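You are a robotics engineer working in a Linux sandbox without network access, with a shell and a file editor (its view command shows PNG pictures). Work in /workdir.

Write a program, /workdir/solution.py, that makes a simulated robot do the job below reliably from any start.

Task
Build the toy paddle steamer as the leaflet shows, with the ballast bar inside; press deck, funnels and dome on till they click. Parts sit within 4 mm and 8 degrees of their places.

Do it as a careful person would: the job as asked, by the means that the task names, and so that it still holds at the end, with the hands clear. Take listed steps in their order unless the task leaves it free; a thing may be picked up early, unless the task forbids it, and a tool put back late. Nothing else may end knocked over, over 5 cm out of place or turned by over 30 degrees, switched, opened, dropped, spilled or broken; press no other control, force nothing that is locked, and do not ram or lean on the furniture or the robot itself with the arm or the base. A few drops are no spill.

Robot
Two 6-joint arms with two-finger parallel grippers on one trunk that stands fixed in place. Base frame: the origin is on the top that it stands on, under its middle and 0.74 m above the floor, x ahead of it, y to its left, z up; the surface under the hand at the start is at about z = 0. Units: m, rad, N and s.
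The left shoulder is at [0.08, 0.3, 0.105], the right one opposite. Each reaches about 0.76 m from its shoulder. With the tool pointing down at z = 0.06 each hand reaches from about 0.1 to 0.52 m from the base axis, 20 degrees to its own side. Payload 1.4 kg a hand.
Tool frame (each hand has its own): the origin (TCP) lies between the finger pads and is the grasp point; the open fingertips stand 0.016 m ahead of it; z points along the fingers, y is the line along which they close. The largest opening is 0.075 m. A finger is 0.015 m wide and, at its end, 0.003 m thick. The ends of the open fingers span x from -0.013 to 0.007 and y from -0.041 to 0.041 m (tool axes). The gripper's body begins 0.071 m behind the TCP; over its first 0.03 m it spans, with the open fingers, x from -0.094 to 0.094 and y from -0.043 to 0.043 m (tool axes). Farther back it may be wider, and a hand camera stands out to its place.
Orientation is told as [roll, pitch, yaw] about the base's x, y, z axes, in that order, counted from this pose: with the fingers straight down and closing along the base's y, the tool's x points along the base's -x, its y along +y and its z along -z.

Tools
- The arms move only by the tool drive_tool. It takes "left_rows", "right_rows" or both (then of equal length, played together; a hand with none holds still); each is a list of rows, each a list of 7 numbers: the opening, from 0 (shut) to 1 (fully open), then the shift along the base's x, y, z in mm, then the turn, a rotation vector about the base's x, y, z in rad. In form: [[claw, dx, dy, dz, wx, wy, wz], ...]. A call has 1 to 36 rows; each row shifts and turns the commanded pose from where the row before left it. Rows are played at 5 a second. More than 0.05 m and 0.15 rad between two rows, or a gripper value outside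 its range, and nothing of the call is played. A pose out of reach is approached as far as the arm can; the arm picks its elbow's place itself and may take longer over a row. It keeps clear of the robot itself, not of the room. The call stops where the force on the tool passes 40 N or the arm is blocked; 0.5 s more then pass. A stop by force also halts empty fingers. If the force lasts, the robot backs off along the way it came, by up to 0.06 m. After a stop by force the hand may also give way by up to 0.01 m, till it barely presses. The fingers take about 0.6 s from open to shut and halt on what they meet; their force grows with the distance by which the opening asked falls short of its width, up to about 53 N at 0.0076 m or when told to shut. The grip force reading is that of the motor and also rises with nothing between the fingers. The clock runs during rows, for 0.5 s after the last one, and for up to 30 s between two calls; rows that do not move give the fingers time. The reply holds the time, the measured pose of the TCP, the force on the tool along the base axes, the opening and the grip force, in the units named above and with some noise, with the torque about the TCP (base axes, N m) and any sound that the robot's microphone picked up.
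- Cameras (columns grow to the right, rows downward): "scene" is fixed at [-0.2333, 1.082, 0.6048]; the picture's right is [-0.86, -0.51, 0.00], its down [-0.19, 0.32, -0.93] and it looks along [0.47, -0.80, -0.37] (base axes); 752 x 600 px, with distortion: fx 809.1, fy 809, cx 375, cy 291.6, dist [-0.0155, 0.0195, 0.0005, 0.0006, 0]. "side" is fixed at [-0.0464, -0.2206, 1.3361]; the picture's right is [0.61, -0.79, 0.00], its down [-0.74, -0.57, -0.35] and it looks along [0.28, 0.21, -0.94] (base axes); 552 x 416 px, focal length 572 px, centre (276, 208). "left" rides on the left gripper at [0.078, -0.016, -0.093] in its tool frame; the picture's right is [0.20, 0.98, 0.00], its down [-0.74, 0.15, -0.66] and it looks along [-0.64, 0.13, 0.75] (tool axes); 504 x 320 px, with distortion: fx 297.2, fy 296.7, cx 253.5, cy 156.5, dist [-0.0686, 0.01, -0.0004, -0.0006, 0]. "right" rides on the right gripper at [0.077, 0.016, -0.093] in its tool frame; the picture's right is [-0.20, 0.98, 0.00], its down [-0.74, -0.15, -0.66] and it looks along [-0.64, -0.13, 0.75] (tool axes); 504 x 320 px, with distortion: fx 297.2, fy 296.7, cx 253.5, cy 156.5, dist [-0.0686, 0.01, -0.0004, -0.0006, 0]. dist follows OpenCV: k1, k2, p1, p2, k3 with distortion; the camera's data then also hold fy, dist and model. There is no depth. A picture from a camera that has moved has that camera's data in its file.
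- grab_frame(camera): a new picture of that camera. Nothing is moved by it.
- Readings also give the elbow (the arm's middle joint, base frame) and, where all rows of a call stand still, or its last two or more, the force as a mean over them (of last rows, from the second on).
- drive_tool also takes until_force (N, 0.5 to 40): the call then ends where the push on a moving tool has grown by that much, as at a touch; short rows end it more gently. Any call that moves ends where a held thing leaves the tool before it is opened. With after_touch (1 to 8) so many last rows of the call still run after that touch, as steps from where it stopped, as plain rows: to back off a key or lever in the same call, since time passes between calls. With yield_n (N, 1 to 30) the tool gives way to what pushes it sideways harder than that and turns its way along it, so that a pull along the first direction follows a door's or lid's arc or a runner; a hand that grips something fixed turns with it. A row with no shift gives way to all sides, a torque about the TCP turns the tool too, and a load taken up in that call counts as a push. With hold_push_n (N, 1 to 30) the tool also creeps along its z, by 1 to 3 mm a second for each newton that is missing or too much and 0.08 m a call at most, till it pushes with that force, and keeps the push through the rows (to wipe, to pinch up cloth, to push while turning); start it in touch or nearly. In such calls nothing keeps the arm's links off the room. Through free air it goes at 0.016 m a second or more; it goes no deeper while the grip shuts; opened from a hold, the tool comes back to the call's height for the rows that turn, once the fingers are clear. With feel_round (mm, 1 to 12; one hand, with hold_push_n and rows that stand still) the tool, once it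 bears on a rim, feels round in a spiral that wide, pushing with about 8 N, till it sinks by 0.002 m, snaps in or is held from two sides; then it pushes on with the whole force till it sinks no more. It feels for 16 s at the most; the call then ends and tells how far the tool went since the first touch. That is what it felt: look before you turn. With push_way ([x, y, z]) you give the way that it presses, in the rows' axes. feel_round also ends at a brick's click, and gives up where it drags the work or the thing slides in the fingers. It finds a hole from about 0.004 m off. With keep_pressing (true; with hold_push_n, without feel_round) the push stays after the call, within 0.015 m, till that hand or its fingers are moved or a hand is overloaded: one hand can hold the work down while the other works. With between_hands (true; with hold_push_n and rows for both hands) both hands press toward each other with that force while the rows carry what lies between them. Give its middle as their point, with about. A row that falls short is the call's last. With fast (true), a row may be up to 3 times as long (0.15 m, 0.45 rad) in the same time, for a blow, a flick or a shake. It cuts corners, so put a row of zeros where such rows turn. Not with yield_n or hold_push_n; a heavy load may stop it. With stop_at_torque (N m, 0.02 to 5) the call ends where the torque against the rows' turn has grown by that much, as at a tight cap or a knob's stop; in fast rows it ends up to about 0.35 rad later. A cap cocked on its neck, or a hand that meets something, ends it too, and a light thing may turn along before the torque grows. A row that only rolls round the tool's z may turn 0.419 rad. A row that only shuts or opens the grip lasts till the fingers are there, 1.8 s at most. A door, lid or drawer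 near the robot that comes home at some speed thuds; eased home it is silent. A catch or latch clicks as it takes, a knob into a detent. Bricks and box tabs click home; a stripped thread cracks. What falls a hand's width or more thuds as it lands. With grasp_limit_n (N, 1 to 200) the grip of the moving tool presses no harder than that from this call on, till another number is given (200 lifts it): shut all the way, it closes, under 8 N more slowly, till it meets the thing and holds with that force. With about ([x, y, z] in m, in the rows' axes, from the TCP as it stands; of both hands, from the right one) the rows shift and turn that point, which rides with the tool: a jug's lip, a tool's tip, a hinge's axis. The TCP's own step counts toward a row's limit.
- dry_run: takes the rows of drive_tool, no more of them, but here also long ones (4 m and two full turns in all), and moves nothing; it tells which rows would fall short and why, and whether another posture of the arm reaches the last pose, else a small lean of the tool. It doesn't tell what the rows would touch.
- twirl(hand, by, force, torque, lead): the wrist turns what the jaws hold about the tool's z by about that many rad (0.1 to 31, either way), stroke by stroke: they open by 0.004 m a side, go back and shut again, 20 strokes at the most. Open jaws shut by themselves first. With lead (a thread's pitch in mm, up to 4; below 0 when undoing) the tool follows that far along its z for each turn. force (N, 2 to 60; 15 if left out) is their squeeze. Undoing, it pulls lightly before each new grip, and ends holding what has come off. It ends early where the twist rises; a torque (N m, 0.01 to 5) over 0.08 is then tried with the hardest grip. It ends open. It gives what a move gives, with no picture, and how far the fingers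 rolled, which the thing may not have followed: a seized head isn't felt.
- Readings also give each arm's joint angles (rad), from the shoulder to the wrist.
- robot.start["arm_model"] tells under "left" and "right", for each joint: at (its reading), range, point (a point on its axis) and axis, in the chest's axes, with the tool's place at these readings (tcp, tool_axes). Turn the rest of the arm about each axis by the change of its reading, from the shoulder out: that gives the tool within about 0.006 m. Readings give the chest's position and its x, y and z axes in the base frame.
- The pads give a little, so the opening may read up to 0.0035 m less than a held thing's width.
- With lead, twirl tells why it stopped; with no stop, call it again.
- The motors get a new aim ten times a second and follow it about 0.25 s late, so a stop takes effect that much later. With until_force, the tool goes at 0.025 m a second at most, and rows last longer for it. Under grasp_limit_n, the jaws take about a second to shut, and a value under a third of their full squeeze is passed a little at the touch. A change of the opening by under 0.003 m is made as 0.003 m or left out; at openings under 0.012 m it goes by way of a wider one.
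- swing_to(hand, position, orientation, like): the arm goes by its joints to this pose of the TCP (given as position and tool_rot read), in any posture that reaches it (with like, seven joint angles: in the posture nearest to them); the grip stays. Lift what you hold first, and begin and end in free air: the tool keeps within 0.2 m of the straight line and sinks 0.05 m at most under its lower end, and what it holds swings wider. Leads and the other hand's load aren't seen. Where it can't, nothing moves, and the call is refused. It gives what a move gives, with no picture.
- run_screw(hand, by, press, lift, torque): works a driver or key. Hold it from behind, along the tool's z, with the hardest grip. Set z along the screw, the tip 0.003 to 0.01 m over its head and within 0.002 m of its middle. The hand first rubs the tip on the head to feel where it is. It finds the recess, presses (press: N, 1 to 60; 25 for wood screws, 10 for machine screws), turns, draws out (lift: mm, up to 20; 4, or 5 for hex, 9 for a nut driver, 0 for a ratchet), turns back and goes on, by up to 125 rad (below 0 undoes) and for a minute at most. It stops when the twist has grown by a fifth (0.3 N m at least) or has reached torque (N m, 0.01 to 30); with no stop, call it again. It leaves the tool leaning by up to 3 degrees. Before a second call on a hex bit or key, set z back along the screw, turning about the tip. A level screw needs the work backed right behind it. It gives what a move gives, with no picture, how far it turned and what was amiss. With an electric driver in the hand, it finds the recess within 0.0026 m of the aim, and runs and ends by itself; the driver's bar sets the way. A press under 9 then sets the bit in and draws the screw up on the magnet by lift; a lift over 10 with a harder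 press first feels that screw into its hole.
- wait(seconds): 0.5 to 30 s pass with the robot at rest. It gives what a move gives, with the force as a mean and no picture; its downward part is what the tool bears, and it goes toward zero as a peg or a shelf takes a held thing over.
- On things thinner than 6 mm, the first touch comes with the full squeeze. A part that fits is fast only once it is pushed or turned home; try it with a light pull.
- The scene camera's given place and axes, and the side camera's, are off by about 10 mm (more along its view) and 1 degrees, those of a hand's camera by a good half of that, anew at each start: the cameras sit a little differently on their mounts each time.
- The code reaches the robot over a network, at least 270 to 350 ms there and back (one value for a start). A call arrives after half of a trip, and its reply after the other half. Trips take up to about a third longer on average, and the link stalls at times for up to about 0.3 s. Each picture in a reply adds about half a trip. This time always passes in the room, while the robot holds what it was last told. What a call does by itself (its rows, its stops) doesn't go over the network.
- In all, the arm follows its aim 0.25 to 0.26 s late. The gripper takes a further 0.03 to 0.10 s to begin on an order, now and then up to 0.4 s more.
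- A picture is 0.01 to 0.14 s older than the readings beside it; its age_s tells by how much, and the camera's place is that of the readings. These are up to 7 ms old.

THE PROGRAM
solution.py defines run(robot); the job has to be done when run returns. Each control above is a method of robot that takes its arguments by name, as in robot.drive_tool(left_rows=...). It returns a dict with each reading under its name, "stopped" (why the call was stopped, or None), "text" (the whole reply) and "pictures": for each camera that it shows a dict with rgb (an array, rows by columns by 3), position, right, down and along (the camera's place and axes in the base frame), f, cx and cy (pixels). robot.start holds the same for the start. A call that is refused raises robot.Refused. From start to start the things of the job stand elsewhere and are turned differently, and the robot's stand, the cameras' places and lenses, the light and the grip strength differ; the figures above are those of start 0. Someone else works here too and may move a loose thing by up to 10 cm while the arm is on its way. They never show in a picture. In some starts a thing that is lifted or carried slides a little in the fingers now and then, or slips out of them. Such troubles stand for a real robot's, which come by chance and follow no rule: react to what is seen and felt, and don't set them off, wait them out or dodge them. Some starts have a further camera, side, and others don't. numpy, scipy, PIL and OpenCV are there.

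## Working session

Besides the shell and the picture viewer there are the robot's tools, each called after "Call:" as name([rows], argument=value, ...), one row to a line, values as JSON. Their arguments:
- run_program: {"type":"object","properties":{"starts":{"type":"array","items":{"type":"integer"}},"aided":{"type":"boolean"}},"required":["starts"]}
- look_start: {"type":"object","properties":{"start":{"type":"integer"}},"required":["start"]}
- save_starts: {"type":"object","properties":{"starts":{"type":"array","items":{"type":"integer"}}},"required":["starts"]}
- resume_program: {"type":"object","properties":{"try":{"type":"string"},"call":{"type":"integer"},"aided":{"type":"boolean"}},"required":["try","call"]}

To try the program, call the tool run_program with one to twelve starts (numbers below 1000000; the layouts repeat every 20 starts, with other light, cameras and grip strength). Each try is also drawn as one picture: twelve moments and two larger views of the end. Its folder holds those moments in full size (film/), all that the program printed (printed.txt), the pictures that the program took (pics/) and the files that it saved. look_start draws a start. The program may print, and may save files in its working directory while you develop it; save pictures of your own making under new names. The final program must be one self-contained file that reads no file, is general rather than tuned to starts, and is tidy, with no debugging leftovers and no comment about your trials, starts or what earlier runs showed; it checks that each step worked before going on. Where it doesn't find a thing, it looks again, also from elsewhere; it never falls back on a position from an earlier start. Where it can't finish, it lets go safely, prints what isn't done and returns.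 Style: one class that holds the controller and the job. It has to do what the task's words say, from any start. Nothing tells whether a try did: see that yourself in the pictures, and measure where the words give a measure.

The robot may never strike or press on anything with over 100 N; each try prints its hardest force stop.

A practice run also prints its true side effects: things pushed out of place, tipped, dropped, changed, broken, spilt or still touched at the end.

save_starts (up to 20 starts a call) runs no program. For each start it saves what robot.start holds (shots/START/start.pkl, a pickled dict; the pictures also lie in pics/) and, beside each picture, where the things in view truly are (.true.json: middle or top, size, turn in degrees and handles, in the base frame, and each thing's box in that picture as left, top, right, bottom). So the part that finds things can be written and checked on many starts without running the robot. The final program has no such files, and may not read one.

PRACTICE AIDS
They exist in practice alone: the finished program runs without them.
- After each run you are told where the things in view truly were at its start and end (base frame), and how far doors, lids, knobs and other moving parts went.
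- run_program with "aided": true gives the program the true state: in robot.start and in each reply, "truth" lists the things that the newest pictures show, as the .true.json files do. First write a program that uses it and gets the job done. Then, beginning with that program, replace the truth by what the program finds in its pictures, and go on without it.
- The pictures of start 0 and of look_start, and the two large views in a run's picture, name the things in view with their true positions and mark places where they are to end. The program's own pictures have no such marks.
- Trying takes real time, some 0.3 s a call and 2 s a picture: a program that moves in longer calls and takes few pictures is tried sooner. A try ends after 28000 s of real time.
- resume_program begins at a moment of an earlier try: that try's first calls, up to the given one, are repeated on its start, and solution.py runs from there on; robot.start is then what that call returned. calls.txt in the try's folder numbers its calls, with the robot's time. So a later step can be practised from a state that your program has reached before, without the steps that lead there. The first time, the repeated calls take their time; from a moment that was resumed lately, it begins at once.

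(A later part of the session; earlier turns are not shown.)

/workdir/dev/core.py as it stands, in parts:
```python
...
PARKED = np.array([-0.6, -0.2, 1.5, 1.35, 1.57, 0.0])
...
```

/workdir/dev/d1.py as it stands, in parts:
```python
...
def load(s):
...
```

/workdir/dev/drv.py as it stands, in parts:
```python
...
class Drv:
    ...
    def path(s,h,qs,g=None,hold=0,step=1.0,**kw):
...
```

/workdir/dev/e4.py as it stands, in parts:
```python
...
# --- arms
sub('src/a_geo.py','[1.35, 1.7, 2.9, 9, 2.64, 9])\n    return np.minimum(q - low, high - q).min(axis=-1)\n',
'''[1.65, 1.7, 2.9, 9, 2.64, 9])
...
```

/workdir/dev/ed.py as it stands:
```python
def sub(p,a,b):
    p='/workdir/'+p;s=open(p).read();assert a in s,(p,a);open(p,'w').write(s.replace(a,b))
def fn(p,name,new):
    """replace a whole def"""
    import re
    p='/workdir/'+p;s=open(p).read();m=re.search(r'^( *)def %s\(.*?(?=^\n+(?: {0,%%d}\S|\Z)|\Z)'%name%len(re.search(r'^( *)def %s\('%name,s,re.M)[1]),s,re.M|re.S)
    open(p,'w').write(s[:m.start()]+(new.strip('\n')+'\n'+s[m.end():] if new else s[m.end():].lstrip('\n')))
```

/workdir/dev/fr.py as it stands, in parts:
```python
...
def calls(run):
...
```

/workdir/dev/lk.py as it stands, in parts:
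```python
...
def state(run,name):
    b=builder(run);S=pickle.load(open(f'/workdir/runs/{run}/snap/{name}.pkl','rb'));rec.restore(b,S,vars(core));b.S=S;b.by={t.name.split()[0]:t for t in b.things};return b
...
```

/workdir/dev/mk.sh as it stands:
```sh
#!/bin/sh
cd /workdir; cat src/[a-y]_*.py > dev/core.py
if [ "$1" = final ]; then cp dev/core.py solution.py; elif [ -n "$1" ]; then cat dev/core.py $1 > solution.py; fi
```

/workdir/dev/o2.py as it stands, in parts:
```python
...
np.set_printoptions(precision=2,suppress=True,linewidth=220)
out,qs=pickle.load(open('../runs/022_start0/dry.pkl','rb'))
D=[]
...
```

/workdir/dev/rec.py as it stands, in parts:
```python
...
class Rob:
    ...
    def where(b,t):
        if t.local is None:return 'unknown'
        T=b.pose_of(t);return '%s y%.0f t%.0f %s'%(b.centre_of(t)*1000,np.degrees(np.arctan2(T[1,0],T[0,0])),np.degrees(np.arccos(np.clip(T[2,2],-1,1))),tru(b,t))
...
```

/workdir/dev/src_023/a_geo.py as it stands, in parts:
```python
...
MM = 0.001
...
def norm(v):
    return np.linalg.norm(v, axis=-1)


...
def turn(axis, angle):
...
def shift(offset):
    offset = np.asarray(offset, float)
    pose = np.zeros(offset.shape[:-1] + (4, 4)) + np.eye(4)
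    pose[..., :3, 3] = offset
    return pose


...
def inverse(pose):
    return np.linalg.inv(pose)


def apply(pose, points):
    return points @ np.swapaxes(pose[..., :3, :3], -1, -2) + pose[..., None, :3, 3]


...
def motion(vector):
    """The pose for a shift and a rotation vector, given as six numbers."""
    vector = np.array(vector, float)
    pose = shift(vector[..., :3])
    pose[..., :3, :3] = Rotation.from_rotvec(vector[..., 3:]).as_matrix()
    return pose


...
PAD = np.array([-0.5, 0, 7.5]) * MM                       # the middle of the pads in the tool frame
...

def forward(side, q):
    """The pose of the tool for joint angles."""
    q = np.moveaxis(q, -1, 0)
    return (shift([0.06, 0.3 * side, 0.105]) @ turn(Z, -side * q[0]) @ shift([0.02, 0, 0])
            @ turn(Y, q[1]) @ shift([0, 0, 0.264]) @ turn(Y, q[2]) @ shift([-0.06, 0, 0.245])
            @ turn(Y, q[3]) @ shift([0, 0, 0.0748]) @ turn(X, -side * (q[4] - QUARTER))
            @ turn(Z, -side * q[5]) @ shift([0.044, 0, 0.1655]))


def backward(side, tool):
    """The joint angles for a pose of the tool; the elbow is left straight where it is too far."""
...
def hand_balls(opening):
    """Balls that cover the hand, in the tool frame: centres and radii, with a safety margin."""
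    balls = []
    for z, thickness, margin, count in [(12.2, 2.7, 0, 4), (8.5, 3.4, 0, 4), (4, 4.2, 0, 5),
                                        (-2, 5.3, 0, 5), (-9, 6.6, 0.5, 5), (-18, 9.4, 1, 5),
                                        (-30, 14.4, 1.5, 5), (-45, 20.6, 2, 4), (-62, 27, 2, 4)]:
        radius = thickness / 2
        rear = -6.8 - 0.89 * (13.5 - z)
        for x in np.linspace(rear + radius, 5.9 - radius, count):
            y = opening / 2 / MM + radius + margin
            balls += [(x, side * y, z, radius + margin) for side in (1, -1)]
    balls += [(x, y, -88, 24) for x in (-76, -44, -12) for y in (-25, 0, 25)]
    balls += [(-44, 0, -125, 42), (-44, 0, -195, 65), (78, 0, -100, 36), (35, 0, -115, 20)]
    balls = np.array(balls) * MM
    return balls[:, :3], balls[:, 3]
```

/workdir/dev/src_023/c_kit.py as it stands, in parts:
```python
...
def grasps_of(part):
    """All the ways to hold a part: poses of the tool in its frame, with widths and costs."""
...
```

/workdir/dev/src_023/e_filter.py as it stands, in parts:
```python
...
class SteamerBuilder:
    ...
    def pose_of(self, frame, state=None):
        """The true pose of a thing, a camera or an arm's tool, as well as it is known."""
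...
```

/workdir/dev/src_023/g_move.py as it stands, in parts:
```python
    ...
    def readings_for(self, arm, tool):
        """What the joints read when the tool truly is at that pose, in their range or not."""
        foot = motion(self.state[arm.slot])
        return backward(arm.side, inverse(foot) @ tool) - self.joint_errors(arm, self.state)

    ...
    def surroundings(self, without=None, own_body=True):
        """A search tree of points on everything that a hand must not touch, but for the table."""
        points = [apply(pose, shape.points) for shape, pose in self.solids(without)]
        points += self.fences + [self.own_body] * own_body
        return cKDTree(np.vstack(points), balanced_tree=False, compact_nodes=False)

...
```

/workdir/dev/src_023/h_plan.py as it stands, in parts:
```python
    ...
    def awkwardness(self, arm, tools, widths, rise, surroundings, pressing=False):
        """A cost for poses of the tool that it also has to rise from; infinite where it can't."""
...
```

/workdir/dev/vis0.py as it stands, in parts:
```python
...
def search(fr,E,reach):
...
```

```bash
cd /workdir/dev; cat > q3.py <<'E'
from lk import *
np.set_printoptions(precision=0,suppress=True,linewidth=200)
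def upper(side,q):
    return shift([0.06,0.3*side,0.105])@turn(Z,-side*q[...,0])@shift([0.02,0,0])@turn(Y,q[...,1])
def near(b,a,q,w,mode):
    side=a.side;c,r=hand_balls(round(w,3));k=len(c)-4;qq=q+b.state[a.offset]
    T=forward(side,qq) if mode==0 else motion(b.state[a.slot])@forward(side,qq)
    if mode:qq=backward(side,T)
    extra=np.array([(-44,0,-125),(78,-16*side,-93),(50,-12*side,-108),(20,-8*side,-122)])*MM
    P=apply(inverse(upper(side,qq))@T,np.vstack([c[:k],extra]))*1000
    d=norm(P-np.clip(P[:,2],0,264)[:,None]*[0,0,1])-np.r_[r[:k]*1000,0,0,0,0]
    i=d[:k-9].argmin();j=k-9+d[k-9:k].argmin()
    return np.r_[d[i],d[j],d[k:]],P[i],P[j],P[k+1]
for mode in (0,1):
  C=pickle.load(open('../runs/023_start66/calls.pkl','rb'));b=state('023_start66','look_415')
  for n,name,kw,r in C:
    if n in (411,413,414,418,576,828,1097,1363) and 'left_position' in r:
        q=np.delete(r['left_joint angles'],2);print(n,*near(b,b.arms[0],q,r['left_width'],mode),r['left_force'])
  print()
  for f in sorted(glob.glob('../runs/023*/calls.pkl')):
    L=[];run=f.split('/')[2];b=state(run,sorted([os.path.basename(x)[:-4] for x in glob.glob(f'../runs/{run}/snap/mount_*')],key=lambda s:int(s[6:]))[-1])
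    for n,name,kw,r in pickle.load(open(f,'rb')):
        for a in b.arms:
            h=a.hand
            if h+'_rows' in kw and h+'_joint angles' in r and name=='drive_tool':
                q=np.delete(r[h+'_joint angles'],2);x=near(b,a,q,r[h+'_width'],mode);L.append(np.r_[x[0],x[3],n,norm(np.array(r[h+'_force']))])
    L=np.array(L);print(run,np.min(L,axis=0)[:6],L[L[:,3].argmin(),6:],[(b.state[a.offset][3]*1000).round() for a in b.arms])
E
OMP_NUM_THREADS=1 python q3.py
```

```text
411 [ 88. 109. 183.  74.  98. 127.] [ 94.  14. -21.] [132.  12.  28.] [61. 42. 76.] [1.4, 0.7, 3.1]
413 [ 91. 107. 182.  74.  97. 126.] [102.  14. -10.] [131.  12.  27.] [61. 43. 75.] [1.4, 0.0, 2.0]
414 [ 75.  88. 162.  82.  94. 114.] [ 86.  22. -19.] [109.  24.   3.] [50. 66. 57.] [3.3, -4.8, 9.6]
418 [ 68.  81. 155.  80.  89. 109.] [ 78.  22. -22.] [102.  25.  -1.] [44. 67. 55.] [9.5, -9.8, 13.9]
576 [ 88.  86. 162.  71.  88. 112.] [88. 48. -1.] [108.  19.  27.] [48. 52. 86.] [-2.3, -1.9, -0.2]
828 [ 98.  97. 173.  71.  92. 120.] [100.  45.   7.] [120.  16.  35.] [55. 45. 91.] [1.0, -5.4, 2.9]
1097 [ 89.  88. 164.  70.  88. 113.] [90. 47.  1.] [110.  18.  29.] [49. 50. 87.] [0.1, -3.8, 1.9]
1363 [ 96.  95. 171.  70.  91. 118.] [98. 45.  5.] [118.  17.  33.] [53. 46. 89.] [8.7, -29.9, 21.7]

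023_start61 [ 75.  80. 150.  78.  85. 103.] [ 41.  67.   4. 208.   3.] [np.float64(-30.0), np.float64(-44.0)]
023_start63 [ 77.  94. 169. 105. 112. 129.] [ 67.  80.  69. 600.   3.] [np.float64(-25.0), np.float64(-12.0)]
023_start65 [117. 133. 196. 116. 142. 170.] [116.  -4.  20.  62.   4.] [np.float64(4.0), np.float64(19.0)]
023_start66 [ 68.  81. 155.  70.  88. 109.] [  49.   49.   87. 1097.    4.] [np.float64(-155.0), np.float64(4.0)]
023_start71 [ 73. 103. 166.  61.  91. 123.] [ 60. -11.  24. 331.   1.] [np.float64(31.0), np.float64(35.0)]
023_start72 [ 79.  86. 157.  78. 101. 120.] [ 64. -45.  42. 558.   3.] [np.float64(59.0), np.float64(-97.0)]
023_start73 [ 85. 113. 179.  72. 102. 134.] [ 71.  14.  39. 646.   3.] [np.float64(22.0), np.float64(30.0)]
023_start74 [ 46.  70. 146.  76. 103. 127.] [ 69.  32.  54. 191.   3.] [np.float64(21.0), np.float64(78.0)]
023_start75 [ 67. 100. 165.  67.  90. 119.] [ 54. -38.  49. 304.   3.] [np.float64(-12.0), np.float64(25.0)]
023_start77 [ 62.  82. 157.  97. 102. 117.] [ 56.  79.  19. 195.   3.] [np.float64(31.0), np.float64(25.0)]
023_start78 [ 84. 100. 166. 125. 141. 148.] [120. -32.  55. 702.   5.] [np.float64(53.0), np.float64(76.0)]
023_start79 [ 81. 109. 173. 112. 129. 147.] [103.  45.  72.  97.   3.] [np.float64(-17.0), np.float64(-7.0)]
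411 [ 64.  88. 163.  46.  75. 107.] [ 62.   7. -31.] [112.   2.  24.] [41. 22. 77.] [1.4, 0.7, 3.1]
413 [ 65.  86. 162.  46.  74. 106.] [ 70.   9. -22.] [110.   3.  22.] [40. 23. 76.] [1.4, 0.0, 2.0]
414 [ 48.  61. 138.  51.  64.  88.] [ 59.   8. -21.] [84. 14. -0.] [23. 45. 59.] [3.3, -4.8, 9.6]
418 [ 42.  54. 132.  48.  59.  83.] [ 52.   7. -22.] [77. 13. -2.] [18. 45. 58.] [9.5, -9.8, 13.9]
576 [ 63.  70. 148.  37.  64.  95.] [66. 37. 15.] [94.  9. 38.] [ 31.  20. 102.] [-2.3, -1.9, -0.2]
828 [ 70.  80. 156.  43.  71. 102.] [68. 40.  1.] [103.   6.  36.] [37. 21. 96.] [1.0, -5.4, 2.9]
1097 [ 65.  73. 150.  37.  65.  97.] [69. 36. 16.] [96.  8. 39.] [ 32.  18. 102.] [0.1, -3.8, 1.9]
1363 [ 68.  77. 154.  42.  69. 100.] [65. 40. -1.] [101.   6.  34.] [36. 22. 95.] [8.7, -29.9, 21.7]

023_start61 [ 67.  70. 141.  74.  79.  96.] [ 33.  67.   5. 208.   3.] [np.float64(-30.0), np.float64(-44.0)]
023_start63 [ 75.  91. 167. 100. 109. 126.] [ 64.  77.  67. 600.   3.] [np.float64(-25.0), np.float64(-12.0)]
023_start65 [119. 139. 199. 115. 143. 173.] [115.  -4.  18.  62.   4.] [np.float64(4.0), np.float64(19.0)]
023_start66 [ 42.  54. 132.  37.  60.  83.] [ 31.  21. 102. 576.   3.] [np.float64(-155.0), np.float64(4.0)]
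023_start71 [ 82. 110. 173.  69.  99. 131.] [ 68.  -8.  22. 331.   1.] [np.float64(31.0), np.float64(35.0)]
023_start72 [ 57.  62. 135.  58.  79. 104.] [ 42. -40.  38. 561.   4.] [np.float64(59.0), np.float64(-97.0)]
023_start73 [ 90. 117. 183.  76. 106. 138.] [ 75.  11.  36. 646.   3.] [np.float64(22.0), np.float64(30.0)]
023_start74 [ 49.  73. 148.  79. 107. 130.] [ 73.  31.  72. 196.   5.] [np.float64(21.0), np.float64(78.0)]
023_start75 [ 72. 104. 168.  72.  95. 124.] [ 59. -41.  48. 304.   3.] [np.float64(-12.0), np.float64(25.0)]
023_start77 [ 69.  87. 162. 103. 108. 122.] [ 62.  82.  19. 195.   3.] [np.float64(31.0), np.float64(25.0)]
023_start78 [ 94. 110. 182. 133. 148. 157.] [114. -68.  66.  55.   3.] [np.float64(53.0), np.float64(76.0)]
023_start79 [ 82. 110. 174. 109. 131. 149.] [100.  42.  71.  97.   3.] [np.float64(-17.0), np.float64(-7.0)]
```

```bash
cd /workdir; sed -n 78,93p runs/023_start74/log.txt | cut -c1-200; echo; sed -n 180,188p runs/023_start71/log.txt | cut -c1-200; sed -n 262,300p runs/023_start71/log.txt | grep -v " dry " | cut -c1-200; for s in 61 63 65 71 72 73 74 75 77 78 79; do echo $s $(grep -c " dry " runs/023_start$s/log.txt) $(grep "plan .*x[0-9]* " runs/023_start$s/log.txt | grep -v "x2 " | cut -c1-60); done; cat dev/tail_dry.py | head -30
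```

```text
   dry 105 left hand would fall short: row 25 (row 25: the arm would meet the robot's body; short by 
   dry 106 left hand would fall short: row 17, 18, 19, 20, 21, 22, 23, 24, 25 (row 17: the arm would 
   dry 107 left hand would fall short: row 8, 9, 10, 11, 12, 13, 14, 15, 16, 17, 18, 19, 20, 21, 22, 
   dry 108 left hand would fall short: row 12, 13, 14, 15, 16, 17, 18, 19, 20, 21, 22, 23, 24, 25 (ro
   dry 109 left hand would fall short: row 9, 10, 11, 12, 13, 14, 15, 16, 17, 18, 19, 22, 23, 24 (row
   dry 110 left hand would fall short: row 25 (row 25: the arm would meet the robot's body; short by 
   dry 111 left hand would fall short: row 8, 9, 10, 11, 12, 13, 14, 15, 16, 17, 18, 19, 20, 21, 22, 
   dry 112 left hand would fall short: row 12, 13, 14, 15, 16, 17, 18, 19, 20, 21, 22, 23, 24, 25 (ro
   dry 113 left hand would fall short: row 9, 10, 11, 12, 13, 14, 15, 16, 17, 18, 19, 22, 23, 24 (row
   dry 114 left hand would fall short: row 25 (row 25: the arm would meet the robot's body; short by 
   dry 115 left hand would fall short: row 17, 18, 19, 20, 21, 22, 23, 24, 25 (row 17: the arm would 
   dry 116 left hand would fall short: row 8, 9, 10, 11, 12, 13, 14, 15, 16, 17, 18, 19, 20, 21, 22, 
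 plan ballast bar #117x27 left cost 8.53 w60 tilt 30 stop (array([364. , 262. ,  20.1]), np.float64(0.9)) [2s]
 > pick_up ballast bar #117 t=283
    EXC drive left RuntimeError('the left arm stopped: out of reach')
> recover #118 t=297

 inspect deck left #187x3 None off [-0.   0.  -0.9] 7 [294.4 -61.2  67.8] y-89 t0 truth [292. -61.  68.] y-90 t0 est-true [ 2.4 -0.2 -0.2]
> mount lifebuoy #187 t=449
 > locate lifebuoy #187 t=449
   look right lifebuoy #190 dome:0.99/1/46
   look right lifebuoy #192 
   recognise lifebuoy #192 0.88:53t@150,-413 0.86:51t@152,-413
  examine lifebuoy #192x5 True [ 150.7 -413.5    7.9] y0 t17 truth [ 150. -416.   10.] y22 t17 est-true [ 0.7  2.5 -2.1]
   dry 193 right hand would fall short: row 19, 20, 21, 22, 23, 24, 25 (row 19: the arm would meet th
   dry 194 right hand would fall short: row 15, 16, 17, 18, 19, 20, 21, 22, 23, 24, 25 (row 15: the a
  EXC plan lifebuoy RuntimeError('no hand can get at the lifebuoy')
> recover #272 t=465
 > clear_off #272 t=465
 > check_boat #274 t=501
  look right #276 hull:0.80/3/438 wheel:0.60/0/19 deck:0.81/1/147
  look left #279 hull:0.68/4/492 wheel:0.74/0/79 deck:0.80/2/168
  look left #281 hull:0.78/0/428 wheel:0.83/0/106 deck:0.72/1/172
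  look right #284 hull:0.81/4/312 wheel:0.61/0/17 deck:0.73/1/123
> mount lifebuoy #284 t=529
 > locate lifebuoy #284 t=529
   look right lifebuoy #286 dome:0.99/0/46
   look right lifebuoy #288 
   recognise lifebuoy #288 0.85:51t@152,-413 0.86:51t@151,-413
  examine lifebuoy #288x4 True [ 151.  -413.7    8.7] y0 t17 truth [ 150. -416.   10.] y22 t17 est-true [ 1.   2.3 -1.3]
61 11 plan lifebuoy #204x13 right cost 7.09 w33 tilt 3 stop (arra
63 19 plan wheelhouse #596x21 right cost 5.27 w32 tilt 41 stop (a
65 0
71 115 plan lifebuoy #324x36 right cost 6.68 w33 tilt 15 stop None
72 3 plan lifebuoy #197x5 right cost 3.42 w33 tilt 6 stop None
73 14 plan wheelhouse #642x16 right cost 6.21 w32 tilt 17 stop (a
74 71 plan ballast bar #117x27 left cost 8.53 w60 tilt 30 stop (a plan ballast bar #187x46 left cost 11.65 w20 tilt 30 stop (
75 10 plan ballast bar #64x6 left cost 6.36 w60 tilt 22 stop (arr plan barrel #300x6 right cost 1.30 w20 tilt 30 stop None
77 2 plan lifebuoy #191x3 right cost 2.11 w33 tilt 10 stop None
78 0
79 1


def run(robot):
    import pickle
    b = SteamerBuilder(robot)
    for arm in b.arms:
        b.follow(arm, [PARKED])
    rng = np.random.default_rng(0)
    out = []

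    def ask(arm, q):
        path = np.linspace(arm.command, q, 31)
        rows = [[0.8, *(s[:3] / MM).tolist(), *s[3:].tolist()] for s in steps_between(forward(arm.side, path))]
        try:
            r = robot.dry_run(**{arm.hand + "_rows": rows})
        except robot.Refused as e:
            r = dict(text="REFUSED " + str(e))
        out.append((arm.side, path, {k: v for k, v in r.items() if k != "pictures"}))
        return r
    L, R = b.arms
    for arm, q in [(L, [0.414, -0.54, 2.501, 0.726, 1.418, -0.288]), (R, [1.045, -0.347, 2.431, 1.216, 1.642, -0.835]),
                   (R, [1.111, 0.938, 0.584, 1.497, 1.235, 0.2]), (R, [1.131, 0.709, 0.921, 1.317, 1.267, -1.643])]:
        r = ask(arm, np.array(q))
        print({k: v for k, v in r.items() if k != "pictures"})
    for arm, count in ((L, 220), (R, 160)):
        done = 0
        while done < count:
            a, d = rng.uniform(-1.5, 1.2), rng.uniform(0.06, 0.2)
            tool = (shift([0.06 + d * np.cos(a), 0.3 + d * np.sin(a), rng.uniform(0.01, 0.07)])
                    @ motion(np.r_[0, 0, 0, rng.normal(0, 0.4, 2), 0]) @ turn(Z, rng.uniform(-HALF, HALF)) @ FINGERS_DOWN)
```

```bash
cd /workdir/dev; cat > q4.py <<'E'
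from core import *
import pickle,re
np.set_printoptions(precision=0,suppress=True,linewidth=200)
D=pickle.load(open('../runs/022_start0/dry.pkl','rb'))
print(len(D));print(D[0][2]['text']);print(D[3][2]['text']);print(D[2][2]['text'])
from collections import Counter
print(Counter(re.sub(r'[-\d., ]+',' ',d[2]['text'])[:110] for d in D))
E
python q4.py; grep -m3 dry_run ../runs/023_start74/calls.txt | cut -c1-200; sed -n 30,60p tail_dry.py
```

```text
2
91 285.2 s dry_run
92 285.5 s dry_run
93 285.8 s dry_run
                    @ motion(np.r_[0, 0, 0, rng.normal(0, 0.4, 2), 0]) @ turn(Z, rng.uniform(-HALF, HALF)) @ FINGERS_DOWN)
            q = backward(arm.side, tool)
            if (q < JOINT_LOW + 0.03).any() or (q > JOINT_HIGH - 0.03).any() or q[2] < 0.45 or q[0] > 1.65:
                continue
            c, r = hand_balls(0.06)
            if (apply(tool, c)[:, 2] - r).min() < 0:
                continue
            ask(arm, q)
            done += 1
    pickle.dump((out, [a.q for a in b.arms]), open("dry.pkl", "wb"))Traceback (most recent call last):
  File "/workdir/dev/q4.py", line 5, in <module>
    print(len(D));print(D[0][2]['text']);print(D[3][2]['text']);print(D[2][2]['text'])
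                        ~~~~~~~^^^^^^^^
TypeError: tuple indices must be integers or slices, not str
```

```bash
cd /workdir/dev; sed -i "s/'rb'))$/'rb'))[0]/" q4.py; python q4.py | cut -c1-1800
```

```text
384
left hand would fall short: row 30 (row 30: the arm would meet the robot's body; short by 0.01 m and 0.052 rad; no clear posture reaches the last pose from here; it does with the tool turned by [-0.175, 0.157, -0.122] rad about the base axes)
every row is in reach
every row is in reach
Counter({'every row is in reach': 188, "left hand would fall short: row (row : the arm would meet the robot's body; short by m and rad; no clear postu": 125, 'right hand would fall short: row (row : the arm would meet the other arm; short by m and rad; no clear posture': 41, "right hand would fall short: row (row : the arm would meet the robot's body; short by m and rad; no clear post": 30})
```

```bash
cd /workdir/dev; cat > q4.py <<'E'
from core import *
import pickle,re
np.set_printoptions(precision=0,suppress=True,linewidth=200)
D=pickle.load(open('../runs/022_start0/dry.pkl','rb'))[0]
def upper(side,q):
    return shift([0.06,0.3*side,0.105])@turn(Z,-side*q[...,0])@shift([0.02,0,0])@turn(Y,q[...,1])
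def sets(side,why):
    ok,bad=[],[]
    for s,path,r in D:
        if s!=side:continue
        m=re.search(r'row (\d+)',r['text'])
        if not m: ok+=list(path[-3:]);continue
        k=int(m[1]);ok+=list(path[max(k-2,0):k])
        if why in r['text']:bad.append(path[k])
    return np.array(ok),np.array(bad)
if __name__=='__main__':
  for side,why in((1,'body'),(-1,'other'),(-1,'body')):
    ok,bad=sets(side,why);print(side,why,len(ok),len(bad))
    # which tool point / which obstacle separates best
    G=np.mgrid[-120:81:10,-40:41:20,-260:21:10].reshape(3,-1).T*MM
    res=[]
    for name in ('foot','upper','trunk','shoulder'):
        def dist(q):
            T=forward(side,q)
            if name in('upper','shoulder'):
                U=upper(1,q) if side==1 else upper(1,PARKED)
                P=apply(inverse(U)@T,G);return norm(P-np.clip(P[...,2],0,.264*(name=='upper'))[...,None]*[0,0,1])
            P=apply(T,G)-([.06,.3,0] if name=='foot' else [0,0,0]);return norm(P-np.clip(P[...,2],0,.08 if name=='foot' else .4)[...,None]*[0,0,1])
        a,b=dist(ok),dist(bad)
        for th in np.arange(.02,.25,.002):
            e=(a<th).mean(axis=0)+(b>=th).mean(axis=0);res.append((e.min(),name,th,G[e.argmin()]*1000))
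    for name in ('foot','upper','trunk','shoulder'):
        x=min([r for r in res if r[1]==name],key=lambda r:r[0]);print('  %.2f %s %.3f'%x[:3],x[3])
  ok,bad=sets(-1,'body');print((bad*100)[:12]);print(forward(-1,bad)[:12,:3,3]*1000)
E
python q4.py
```

```text
1 body 538 125
  0.52 foot 0.144 [-20.   0. -70.]
  0.50 upper 0.114 [-20.   0. -60.]
  0.94 trunk 0.240 [-100.  -20. -240.]
  0.50 shoulder 0.114 [-20.   0. -60.]
-1 other 418 41
  0.11 foot 0.178 [ -10.  -20. -100.]
  0.08 upper 0.156 [ -10.    0. -110.]
  0.72 trunk 0.246 [ -80.  -20. -260.]
  0.08 shoulder 0.164 [ -10.    0. -100.]
-1 body 418 30
  0.26 foot 0.150 [-30.   0. -40.]
  0.38 upper 0.164 [-30.   0. -50.]
  0.43 trunk 0.236 [-10.  20. -60.]
  0.38 shoulder 0.178 [-20. -20. -80.]
[[ 163.   40.  180.   32.  211.   63.]
 [ 148.   54.  160.   36.  119. -153.]
 [ 126.   73.  125.   74.  103.   -9.]
 [ 163.   75.  123.   99.  169.  -95.]
 [ 160.   41.  172.   65.  146. -146.]
 [ 142.   47.  169.   22.  127.   49.]
 [ 151.   92.   82.  115.  157.  -56.]
 [ 127.   88.  108.  104.  106.  112.]
 [ 158.   65.  141.   93.  173. -166.]
 [ 141.   75.  110.   76.  134.  -33.]
 [ 133.   55.  151.   88.  131.  142.]
 [ 136.   88.   99.  128.  132.  185.]]
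[[ 97. 163.  42.]
 [ 87. 239.  53.]
 [135. 195.  40.]
 [ 85. 167.  20.]
 [ 72. 147.  39.]
 [ 68. 211.  67.]
 [112. 203.  39.]
 [ 92. 195.  35.]
 [125. 163.  24.]
 [121. 233.  59.]
 [ 83. 148.  48.]
 [ 80. 192.  33.]]
```

```bash
cd /workdir/dev; cat > q5.py <<'E'
from q4 import *
from scipy.optimize import differential_evolution as de
import sys
okL,badL=sets(1,'body');okR,badR=sets(-1,'body')
T=np.vstack([forward(1,okL),forward(-1,okR),forward(1,badL),forward(-1,badR)]);y=np.r_[np.ones(len(okL)+len(okR)),-np.ones(len(badL)+len(badR))]
isL=np.r_[np.ones(len(okL)),np.zeros(len(okR)),np.ones(len(badL)),np.zeros(len(badR))]>0
w=np.where(y>0,1,3)
def room(p):
    S=p[4:].reshape(-1,3);P=apply(T,np.c_[S[:,0],0*S[:,0],S[:,1]]*MM)/MM-[60,300,0]
    d=np.maximum(np.stack([np.abs(P[...,0])-p[0],np.maximum(P[...,1]-p[1],-P[...,1]-p[3]),P[...,2]-p[2]],-1),0)
    return (norm(d)-S[:,2]).min(axis=1)
def loss(p): return (w*np.logaddexp(0,-y*room(p)/1.5).clip(0,6)).sum()
B=[(0,80),(0,150),(0,200),(0,300)]+[(-80,40),(-60,10),(10,80)]+[(-80,80),(-140,-40),(10,100)]*2
r=de(loss,B,seed=int(sys.argv[1]),maxiter=500,popsize=15,tol=1e-4);p=r.x;d=room(p)
print(r.fun,p[:4],p[4:].reshape(-1,3).tolist().__repr__()[:0],p[4:]);
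for m in (isL,~isL):print('wrong ok',((d<0)&(y>0)&m).sum(),np.sort(d[(y>0)&m])[:8],'wrong bad',((d>0)&(y<0)&m).sum(),np.sort(d[(y<0)&m])[::-1][:12])
E
(OMP_NUM_THREADS=1 timeout 500 python q5.py 0 &  OMP_NUM_THREADS=1 timeout 500 python q5.py 1; wait)
```

```text
1081.4736730321695 [ 27.  29. 113.  28.]  [ -17.    2.   79.  -28.  -68.  100.   75. -103.   65.]
wrong ok 110 [-39. -37. -36. -32. -30. -30. -30. -29.] wrong bad 30 [27. 17. 15. 14. 13. 13. 11.  8.  8.  8.  7.  7.]
wrong ok 29 [-37. -33. -32. -21. -19. -18. -17. -17.] wrong bad 13 [87. 75. 45. 45. 22. 21. 18. 17. 12.  4.  4.  2.]
1169.8737152704173 [ 43.  47. 115.  38.]  [ -24.  -60.   80.   80.  -61.   21.   80. -140.   51.]
wrong ok 102 [-32. -25. -24. -23. -23. -23. -22. -21.] wrong bad 37 [33. 27. 20. 18. 18. 15. 13. 12. 12. 12. 10.  9.]
wrong ok 18 [-14. -14. -13. -12. -10. -10.  -8.  -7.] wrong bad 19 [96. 92. 55. 50. 38. 37. 36. 29. 22. 19. 18. 16.]
```

```bash
cd /workdir/dev; cat > q5.py <<'E'
from q4 import *
def allok(side):
    ok=[]
    for s,path,r in D:
        if s!=side:continue
        m=re.search(r'row (\d+)',r['text']);k=int(m[1]) if m else 31;ok+=list(path[max(k-4,0):k])
    return np.array(ok)
G=np.mgrid[-120:101:10,-60:61:10,-260:21:10].reshape(3,-1).T*MM
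for side,why in((1,'body'),(-1,'other'),(-1,'body')):
    bad=sets(side,why)[1];ok=allok(side);cand=[]
    for name in ('foot40','foot80','foot120','upper','trunk','shoulder'):
        def dist(q):
            T=forward(side,q)
            if name in('upper','shoulder'):
                U=upper(1,q) if side==1 else upper(1,PARKED)
                P=np.float32(apply(inverse(U)@T,G));return norm(P-np.clip(P[...,2],0,.264*(name=='upper'))[...,None]*[0,0,1])
            P=np.float32(apply(T,G)-([.06,.3,0] if name[0]=='f' else [0,0,0]));return norm(P-np.clip(P[...,2],0,int(name[4:])*MM if name[0]=='f' else .5)[...,None]*[0,0,1])
        th=dist(ok).min(axis=0);cand.append((name,th,dist(bad)<th))
    left=np.ones(len(bad),bool);print(side,why,len(bad))
    for _ in range(7):
        name,th,c=max(cand,key=lambda x:x[2][left].sum(axis=0).max());g=c[left].sum(axis=0).argmax()
        print('  ',name,G[g]*1000,round(th[g]*1000),c[left,g].sum());left&=~c[:,g]
E
OMP_NUM_THREADS=1 timeout 500 python q5.py
```

```text
1 body 125
   foot120 [-60.   0. -80.] 131 23
   upper [  0.  50. -50.] 58 20
   upper [  0. -60. -60.] 53 13
   upper [  80.  -20. -140.] 64 11
   shoulder [100. -10. -80.] 41 9
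   upper [  0. -40. -20.] 58 6
   upper [ 70. -30. -80.] 41 6
-1 other 41
   foot40 [-30.  10. -90.] 161 21
   foot120 [   0.  -30. -120.] 147 11
   foot40 [-60.  60. -30.] 87 3
   foot40 [ 40. -50. -60.] 144 3
   foot80 [-110.  -60.   20.] 25 2
   foot40 [-10.  10. -20.] 109 1
   foot40 [-120.  -60. -260.] 241 0
-1 body 30
   foot40 [-30.  20. -80.] 152 15
   foot40 [  0. -60. -30.] 119 5
   trunk [  30.  -10. -130.] 88 3
   foot40 [-50.  20.  10.] 74 1
   foot40 [-10.  40. -30.] 107 1
   trunk [ -40.  -30. -250.] 36 1
   foot40 [-120.  -60. -260.] 241 0
```

```bash
cd /workdir/dev; cat > q6.py <<'E'
from q4 import *
np.set_printoptions(precision=2)
Q={1:[],-1:[]}
for s,path,r in D:
    m=re.search(r'short: row ([\d, ]+)',r['text']);rows=[int(x) for x in m[1].split(',')] if m else []
    k=min(rows+[31])
    for i in range(max(k-5,1),min(k+3,31)):Q[s].append(np.r_[path[i],i not in rows])
c,r=hand_balls(0.06);r=r.copy();c=c.copy()
for rc in (0.015,0.025,0.036):
 for rf,rs,ru in ((40,42,30),(60,42,30),(60,60,30),(50,50,40),(70,60,30),(45,55,30)):
  out=[]
  for side in (1,-1):
    A=np.array(Q[side]);A=A[A[:,0]<1.5];q,ok=A[:,:6],A[:,6]>0;T=forward(side,q);r[-2]=rc;c[-2]=[.078,-.016*side,-.093]
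    U=upper(1,q) if side==1 else upper(1,PARKED)
    P=apply(inverse(U)@T,c);F=apply(T,c)-[.06,.3,0]
    d=np.minimum(np.minimum(norm(P-np.clip(P[...,2],0,.264)[...,None]*[0,0,1])-ru*MM,norm(P)-rs*MM),norm(F-np.clip(F[...,2],0,.06)[...,None]*[0,0,1])-rf*MM)
    d=(d-r).min(axis=1)*1000
    e,th=min((((d<t)&ok).sum()/ok.sum()+((d>=t)&~ok).sum()/(~ok).sum(),t) for t in range(-40,60))
    out.append('err %.2f th %d ok5%% %.0f bad95%% %.0f'%(e,th,np.percentile(d[ok],5),np.percentile(d[~ok],95)))
  print(rc,rf,rs,ru,out)
E
OMP_NUM_THREADS=1 timeout 500 python q6.py
```

```text
0.015 40 42 30 ['err 0.17 th 11 ok5% 10 bad95% 17', 'err 0.17 th 36 ok5% 38 bad95% 64']
0.015 60 42 30 ['err 0.17 th 11 ok5% 10 bad95% 16', 'err 0.13 th 33 ok5% 32 bad95% 44']
0.015 60 60 30 ['err 0.20 th -3 ok5% -7 bad95% 4', 'err 0.17 th 18 ok5% 21 bad95% 44']
0.015 50 50 40 ['err 0.17 th 3 ok5% 2 bad95% 8', 'err 0.17 th 26 ok5% 29 bad95% 54']
0.015 70 60 30 ['err 0.20 th -3 ok5% -7 bad95% 4', 'err 0.14 th 23 ok5% 20 bad95% 34']
0.015 45 55 30 ['err 0.19 th 2 ok5% -2 bad95% 7', 'err 0.18 th 42 ok5% 26 bad95% 58']
0.025 40 42 30 ['err 0.20 th 8 ok5% 2 bad95% 12', 'err 0.18 th 36 ok5% 34 bad95% 64']
0.025 60 42 30 ['err 0.21 th 8 ok5% 1 bad95% 12', 'err 0.14 th 33 ok5% 30 bad95% 44']
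0.025 60 60 30 ['err 0.19 th -7 ok5% -13 bad95% -3', 'err 0.18 th 18 ok5% 19 bad95% 44']
0.025 50 50 40 ['err 0.21 th 0 ok5% -7 bad95% 3', 'err 0.18 th 26 ok5% 26 bad95% 54']
0.025 70 60 30 ['err 0.19 th -7 ok5% -14 bad95% -3', 'err 0.15 th 23 ok5% 17 bad95% 34']
0.025 45 55 30 ['err 0.18 th -2 ok5% -8 bad95% -0', 'err 0.19 th 42 ok5% 24 bad95% 58']
0.036 40 42 30 ['err 0.32 th 8 ok5% -9 bad95% 11', 'err 0.19 th 36 ok5% 33 bad95% 64']
0.036 60 42 30 ['err 0.32 th 8 ok5% -9 bad95% 10', 'err 0.15 th 33 ok5% 27 bad95% 44']
0.036 60 60 30 ['err 0.27 th -9 ok5% -24 bad95% -7', 'err 0.19 th 18 ok5% 16 bad95% 44']
0.036 50 50 40 ['err 0.33 th 0 ok5% -18 bad95% 3', 'err 0.19 th 26 ok5% 25 bad95% 54']
0.036 70 60 30 ['err 0.28 th -9 ok5% -24 bad95% -7', 'err 0.17 th 14 ok5% 15 bad95% 34']
0.036 45 55 30 ['err 0.28 th -5 ok5% -19 bad95% -2', 'err 0.21 th 42 ok5% 21 bad95% 58']
```

```bash
cd /workdir/dev; cat ed.py; cat > e7.py <<'E'
from ed import *
sub('src/a_geo.py','''def forward(side, q):
    """The pose of the tool for joint angles."""
    q = np.moveaxis(q, -1, 0)
    return (shift([0.06, 0.3 * side, 0.105]) @ turn(Z, -side * q[0]) @ shift([0.02, 0, 0])
            @ turn(Y, q[1]) @ shift([0, 0, 0.264]) @ turn(Y, q[2]) @ shift([-0.06, 0, 0.245])
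''','''def upper_arm(side, q):
    """The frame in the shoulder whose z axis runs along the upper arm."""
    return (shift([0.06, 0.3 * side, 0.105]) @ turn(Z, -side * q[..., 0]) @ shift([0.02, 0, 0])
            @ turn(Y, q[..., 1]))


def forward(side, q):
    """The pose of the tool for joint angles."""
    shoulder, q = upper_arm(side, np.asarray(q)), np.moveaxis(q, -1, 0)
    return (shoulder @ shift([0, 0, 0.264]) @ turn(Y, q[2]) @ shift([-0.06, 0, 0.245])
''')
fn('src/a_geo.py','cramped','''def body_room(side, q, opening):
    """How much farther the hand is from its own arm and the parked one than the robot lets it come."""
    def off_axis(points, length):
        return norm(points - np.clip(points[..., 2:], 0, length) * [0, 0, 1])

    centres, radii = [values[:-1] for values in hand_balls(opening)]
    placed, rooms = apply(forward(side, q), centres * [1, side, 1]), []
    for whose, angles, margin in [(side, q, 0.012), (-side, PARKED, 0.035)]:
        foot, arm = placed - [0.06, 0.3 * whose, 0], apply(inverse(upper_arm(whose, angles)), placed)
        rooms += [distances - radius - margin for distances, radius in
                  [(off_axis(foot, 0.06), 0.06), (norm(arm), 0.042), (off_axis(arm, 0.264), 0.03)]]
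    return (np.min(rooms, axis=0) - radii).min(axis=-1)
''')
sub('src/a_geo.py','''    balls += [(-44, 0, -125, 42), (-44, 0, -195, 65), (78, 0, -100, 36), (35, 0, -115, 20)]
''','''    balls += [(-44, 0, -125, 42), (-44, 0, -195, 65), (35, 0, -115, 20), (78, -16, -93, 15), (78, 0, -100, 36)]
''')
sub('src/a_geo.py','''    """Balls that cover the hand, in the tool frame: centres and radii, with a safety margin."""''','''    """Centres and radii of balls that cover the left hand; the last gives the camera a wide berth."""''')
E
python e7.py; sh mk.sh; cat > q2.py <<'E'
from lk import *
np.set_printoptions(precision=2,suppress=True,linewidth=170)
core.cramped=lambda q:0*q[...,0]
b=state('023_start66','plan_398');p=b.by['cabin'];p.grasps=grasps_of(p)
pose=b.pose_of(p);sur=b.surroundings(p,own_body=False)
for park in (-0.6,-2.0):
 core.PARKED[0]=park
 for skew in (0,.2,.3,.4):
    tools=np.vstack([pose@p.grasps.tools@shift(PAD)@turn(X,s)@shift(-PAD) for s in (skew,-skew)]);W=np.tile(p.grasps.widths,2)+0.012*skew
    for a in b.arms[(park<-1):]:
        c=b.awkwardness(a,tools,W,0.02,sur);ok=c<6;T=tools[ok]
        if not ok.any():continue
        t=time.time();r1=body_room(a.side,b.readings_for(a,T),0.06);r2=body_room(a.side,backward(a.side,T),0.06);r=np.minimum(r1,r2)
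        print(park,skew,a.hand,ok.sum(),(r>0).sum(),(r2>0).sum(),'%.3f'%(time.time()-t))
        for g in np.argsort(-r)[:2]:print('    ',r1[g].round(3),r2[g].round(3),c[ok][g].round(1),T[g,:3,3]*1000,T[g,:3,2],b.readings_for(a,T[g]))
E
OMP_NUM_THREADS=1 python q2.py
```

```text
def sub(p,a,b):
    p='/workdir/'+p;s=open(p).read();assert a in s,(p,a);open(p,'w').write(s.replace(a,b))
def fn(p,name,new):
    """replace a whole def"""
    import re
    p='/workdir/'+p;s=open(p).read();m=re.search(r'^( *)def %s\(.*?(?=^\n+(?: {0,%%d}\S|\Z)|\Z)'%name%len(re.search(r'^( *)def %s\('%name,s,re.M)[1]),s,re.M|re.S)
    open(p,'w').write(s[:m.start()]+(new.strip('\n')+'\n'+s[m.end():] if new else s[m.end():].lstrip('\n')))
-0.6 0 left 384 0 0 0.018
     0.017 -0.013 0.6 [151.11 249.85  34.15] [ 0.08  0.5  -0.86] [ 0.95  0.07  2.35  1.26  1.94 -0.41]
     0.017 -0.013 0.6 [151.11 249.85  34.15] [ 0.08  0.5  -0.86] [ 0.95  0.07  2.35  1.26  1.94 -0.41]
-0.6 0 right 20 0 0 0.002
     -0.035 -0.037 1.7 [151.87 247.31  32.41] [ 0.04  0.64 -0.77] [ 1.41  0.69  1.37  0.39  1.51 -0.35]
     -0.035 -0.037 1.7 [151.87 247.31  32.41] [ 0.04  0.64 -0.77] [ 1.41  0.69  1.37  0.39  1.51 -0.35]
-0.6 0.2 left 306 7 7 0.014
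     0.021 0.004 2.0 [153.07 248.39  33.19] [-0.16  0.6  -0.79] [ 0.85  0.31  2.19  1.4   1.86 -0.41]
     0.02 0.003 2.4 [153.17 250.    31.27] [-0.16  0.6  -0.79] [ 0.85  0.31  2.2   1.39  1.86 -0.42]
-0.6 0.2 right 30 0 0 0.002
     -0.026 -0.028 2.2 [153.32 247.64  32.57] [-0.16  0.6  -0.79] [ 1.35  0.77  1.21  0.56  1.29 -0.42]
     -0.027 -0.029 2.8 [153.41 249.25  30.66] [-0.16  0.6  -0.79] [ 1.35  0.78  1.2   0.56  1.29 -0.42]
-0.6 0.3 left 278 10 10 0.013
     0.021 0.005 5.3 [153.88 250.23  31.27] [-0.25  0.57 -0.79] [ 0.78  0.34  2.16  1.42  1.8  -0.46]
     0.016 0.005 0.9 [153.29 250.38  34.27] [-0.21  0.43 -0.88] [ 0.75  0.17  2.23  1.35  1.75 -0.57]
-0.6 0.3 right 29 0 0 0.002
     -0.021 -0.023 2.6 [154.03 247.88  32.56] [-0.25  0.57 -0.79] [ 1.32  0.83  1.09  0.67  1.19 -0.46]
     -0.023 -0.025 4.9 [154.12 249.49  30.65] [-0.25  0.57 -0.79] [ 1.32  0.84  1.09  0.67  1.19 -0.46]
-0.6 0.4 left 208 9 9 0.010
     0.017 0.006 1.7 [153.99 250.62  34.18] [-0.3   0.4  -0.86] [ 0.69  0.22  2.19  1.39  1.69 -0.62]
     0.016 0.005 1.9 [154.19 251.88  32.03] [-0.3   0.4  -0.86] [ 0.69  0.22  2.2   1.38  1.69 -0.62]
-0.6 0.4 right 23 0 0 0.002
     -0.017 -0.019 2.8 [154.72 248.16  32.5 ] [-0.34  0.53 -0.78] [ 1.29  0.91  0.95  0.8   1.08 -0.51]
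     -0.019 -0.02 4.9 [154.82 249.76  30.58] [-0.34  0.53 -0.78] [ 1.29  0.92  0.94  0.8   1.08 -0.51]
-2.0 0 right 20 0 0 0.002
     -0.035 -0.037 1.7 [151.87 247.31  32.41] [ 0.04  0.64 -0.77] [ 1.41  0.69  1.37  0.39  1.51 -0.35]
     -0.035 -0.037 1.7 [151.87 247.31  32.41] [ 0.04  0.64 -0.77] [ 1.41  0.69  1.37  0.39  1.51 -0.35]
-2.0 0.2 right 30 0 0 0.002
     -0.026 -0.028 2.2 [153.32 247.64  32.57] [-0.16  0.6  -0.79] [ 1.35  0.77  1.21  0.56  1.29 -0.42]
     -0.027 -0.029 2.8 [153.41 249.25  30.66] [-0.16  0.6  -0.79] [ 1.35  0.78  1.2   0.56  1.29 -0.42]
-2.0 0.3 right 29 0 0 0.002
     -0.021 -0.023 2.6 [154.03 247.88  32.56] [-0.25  0.57 -0.79] [ 1.32  0.83  1.09  0.67  1.19 -0.46]
     -0.023 -0.025 4.9 [154.12 249.49  30.65] [-0.25  0.57 -0.79] [ 1.32  0.84  1.09  0.67  1.19 -0.46]
-2.0 0.4 right 23 0 0 0.002
     -0.017 -0.019 2.8 [154.72 248.16  32.5 ] [-0.34  0.53 -0.78] [ 1.29  0.91  0.95  0.8   1.08 -0.51]
     -0.019 -0.02 4.9 [154.82 249.76  30.58] [-0.34  0.53 -0.78] [ 1.29  0.92  0.94  0.8   1.08 -0.51]
```

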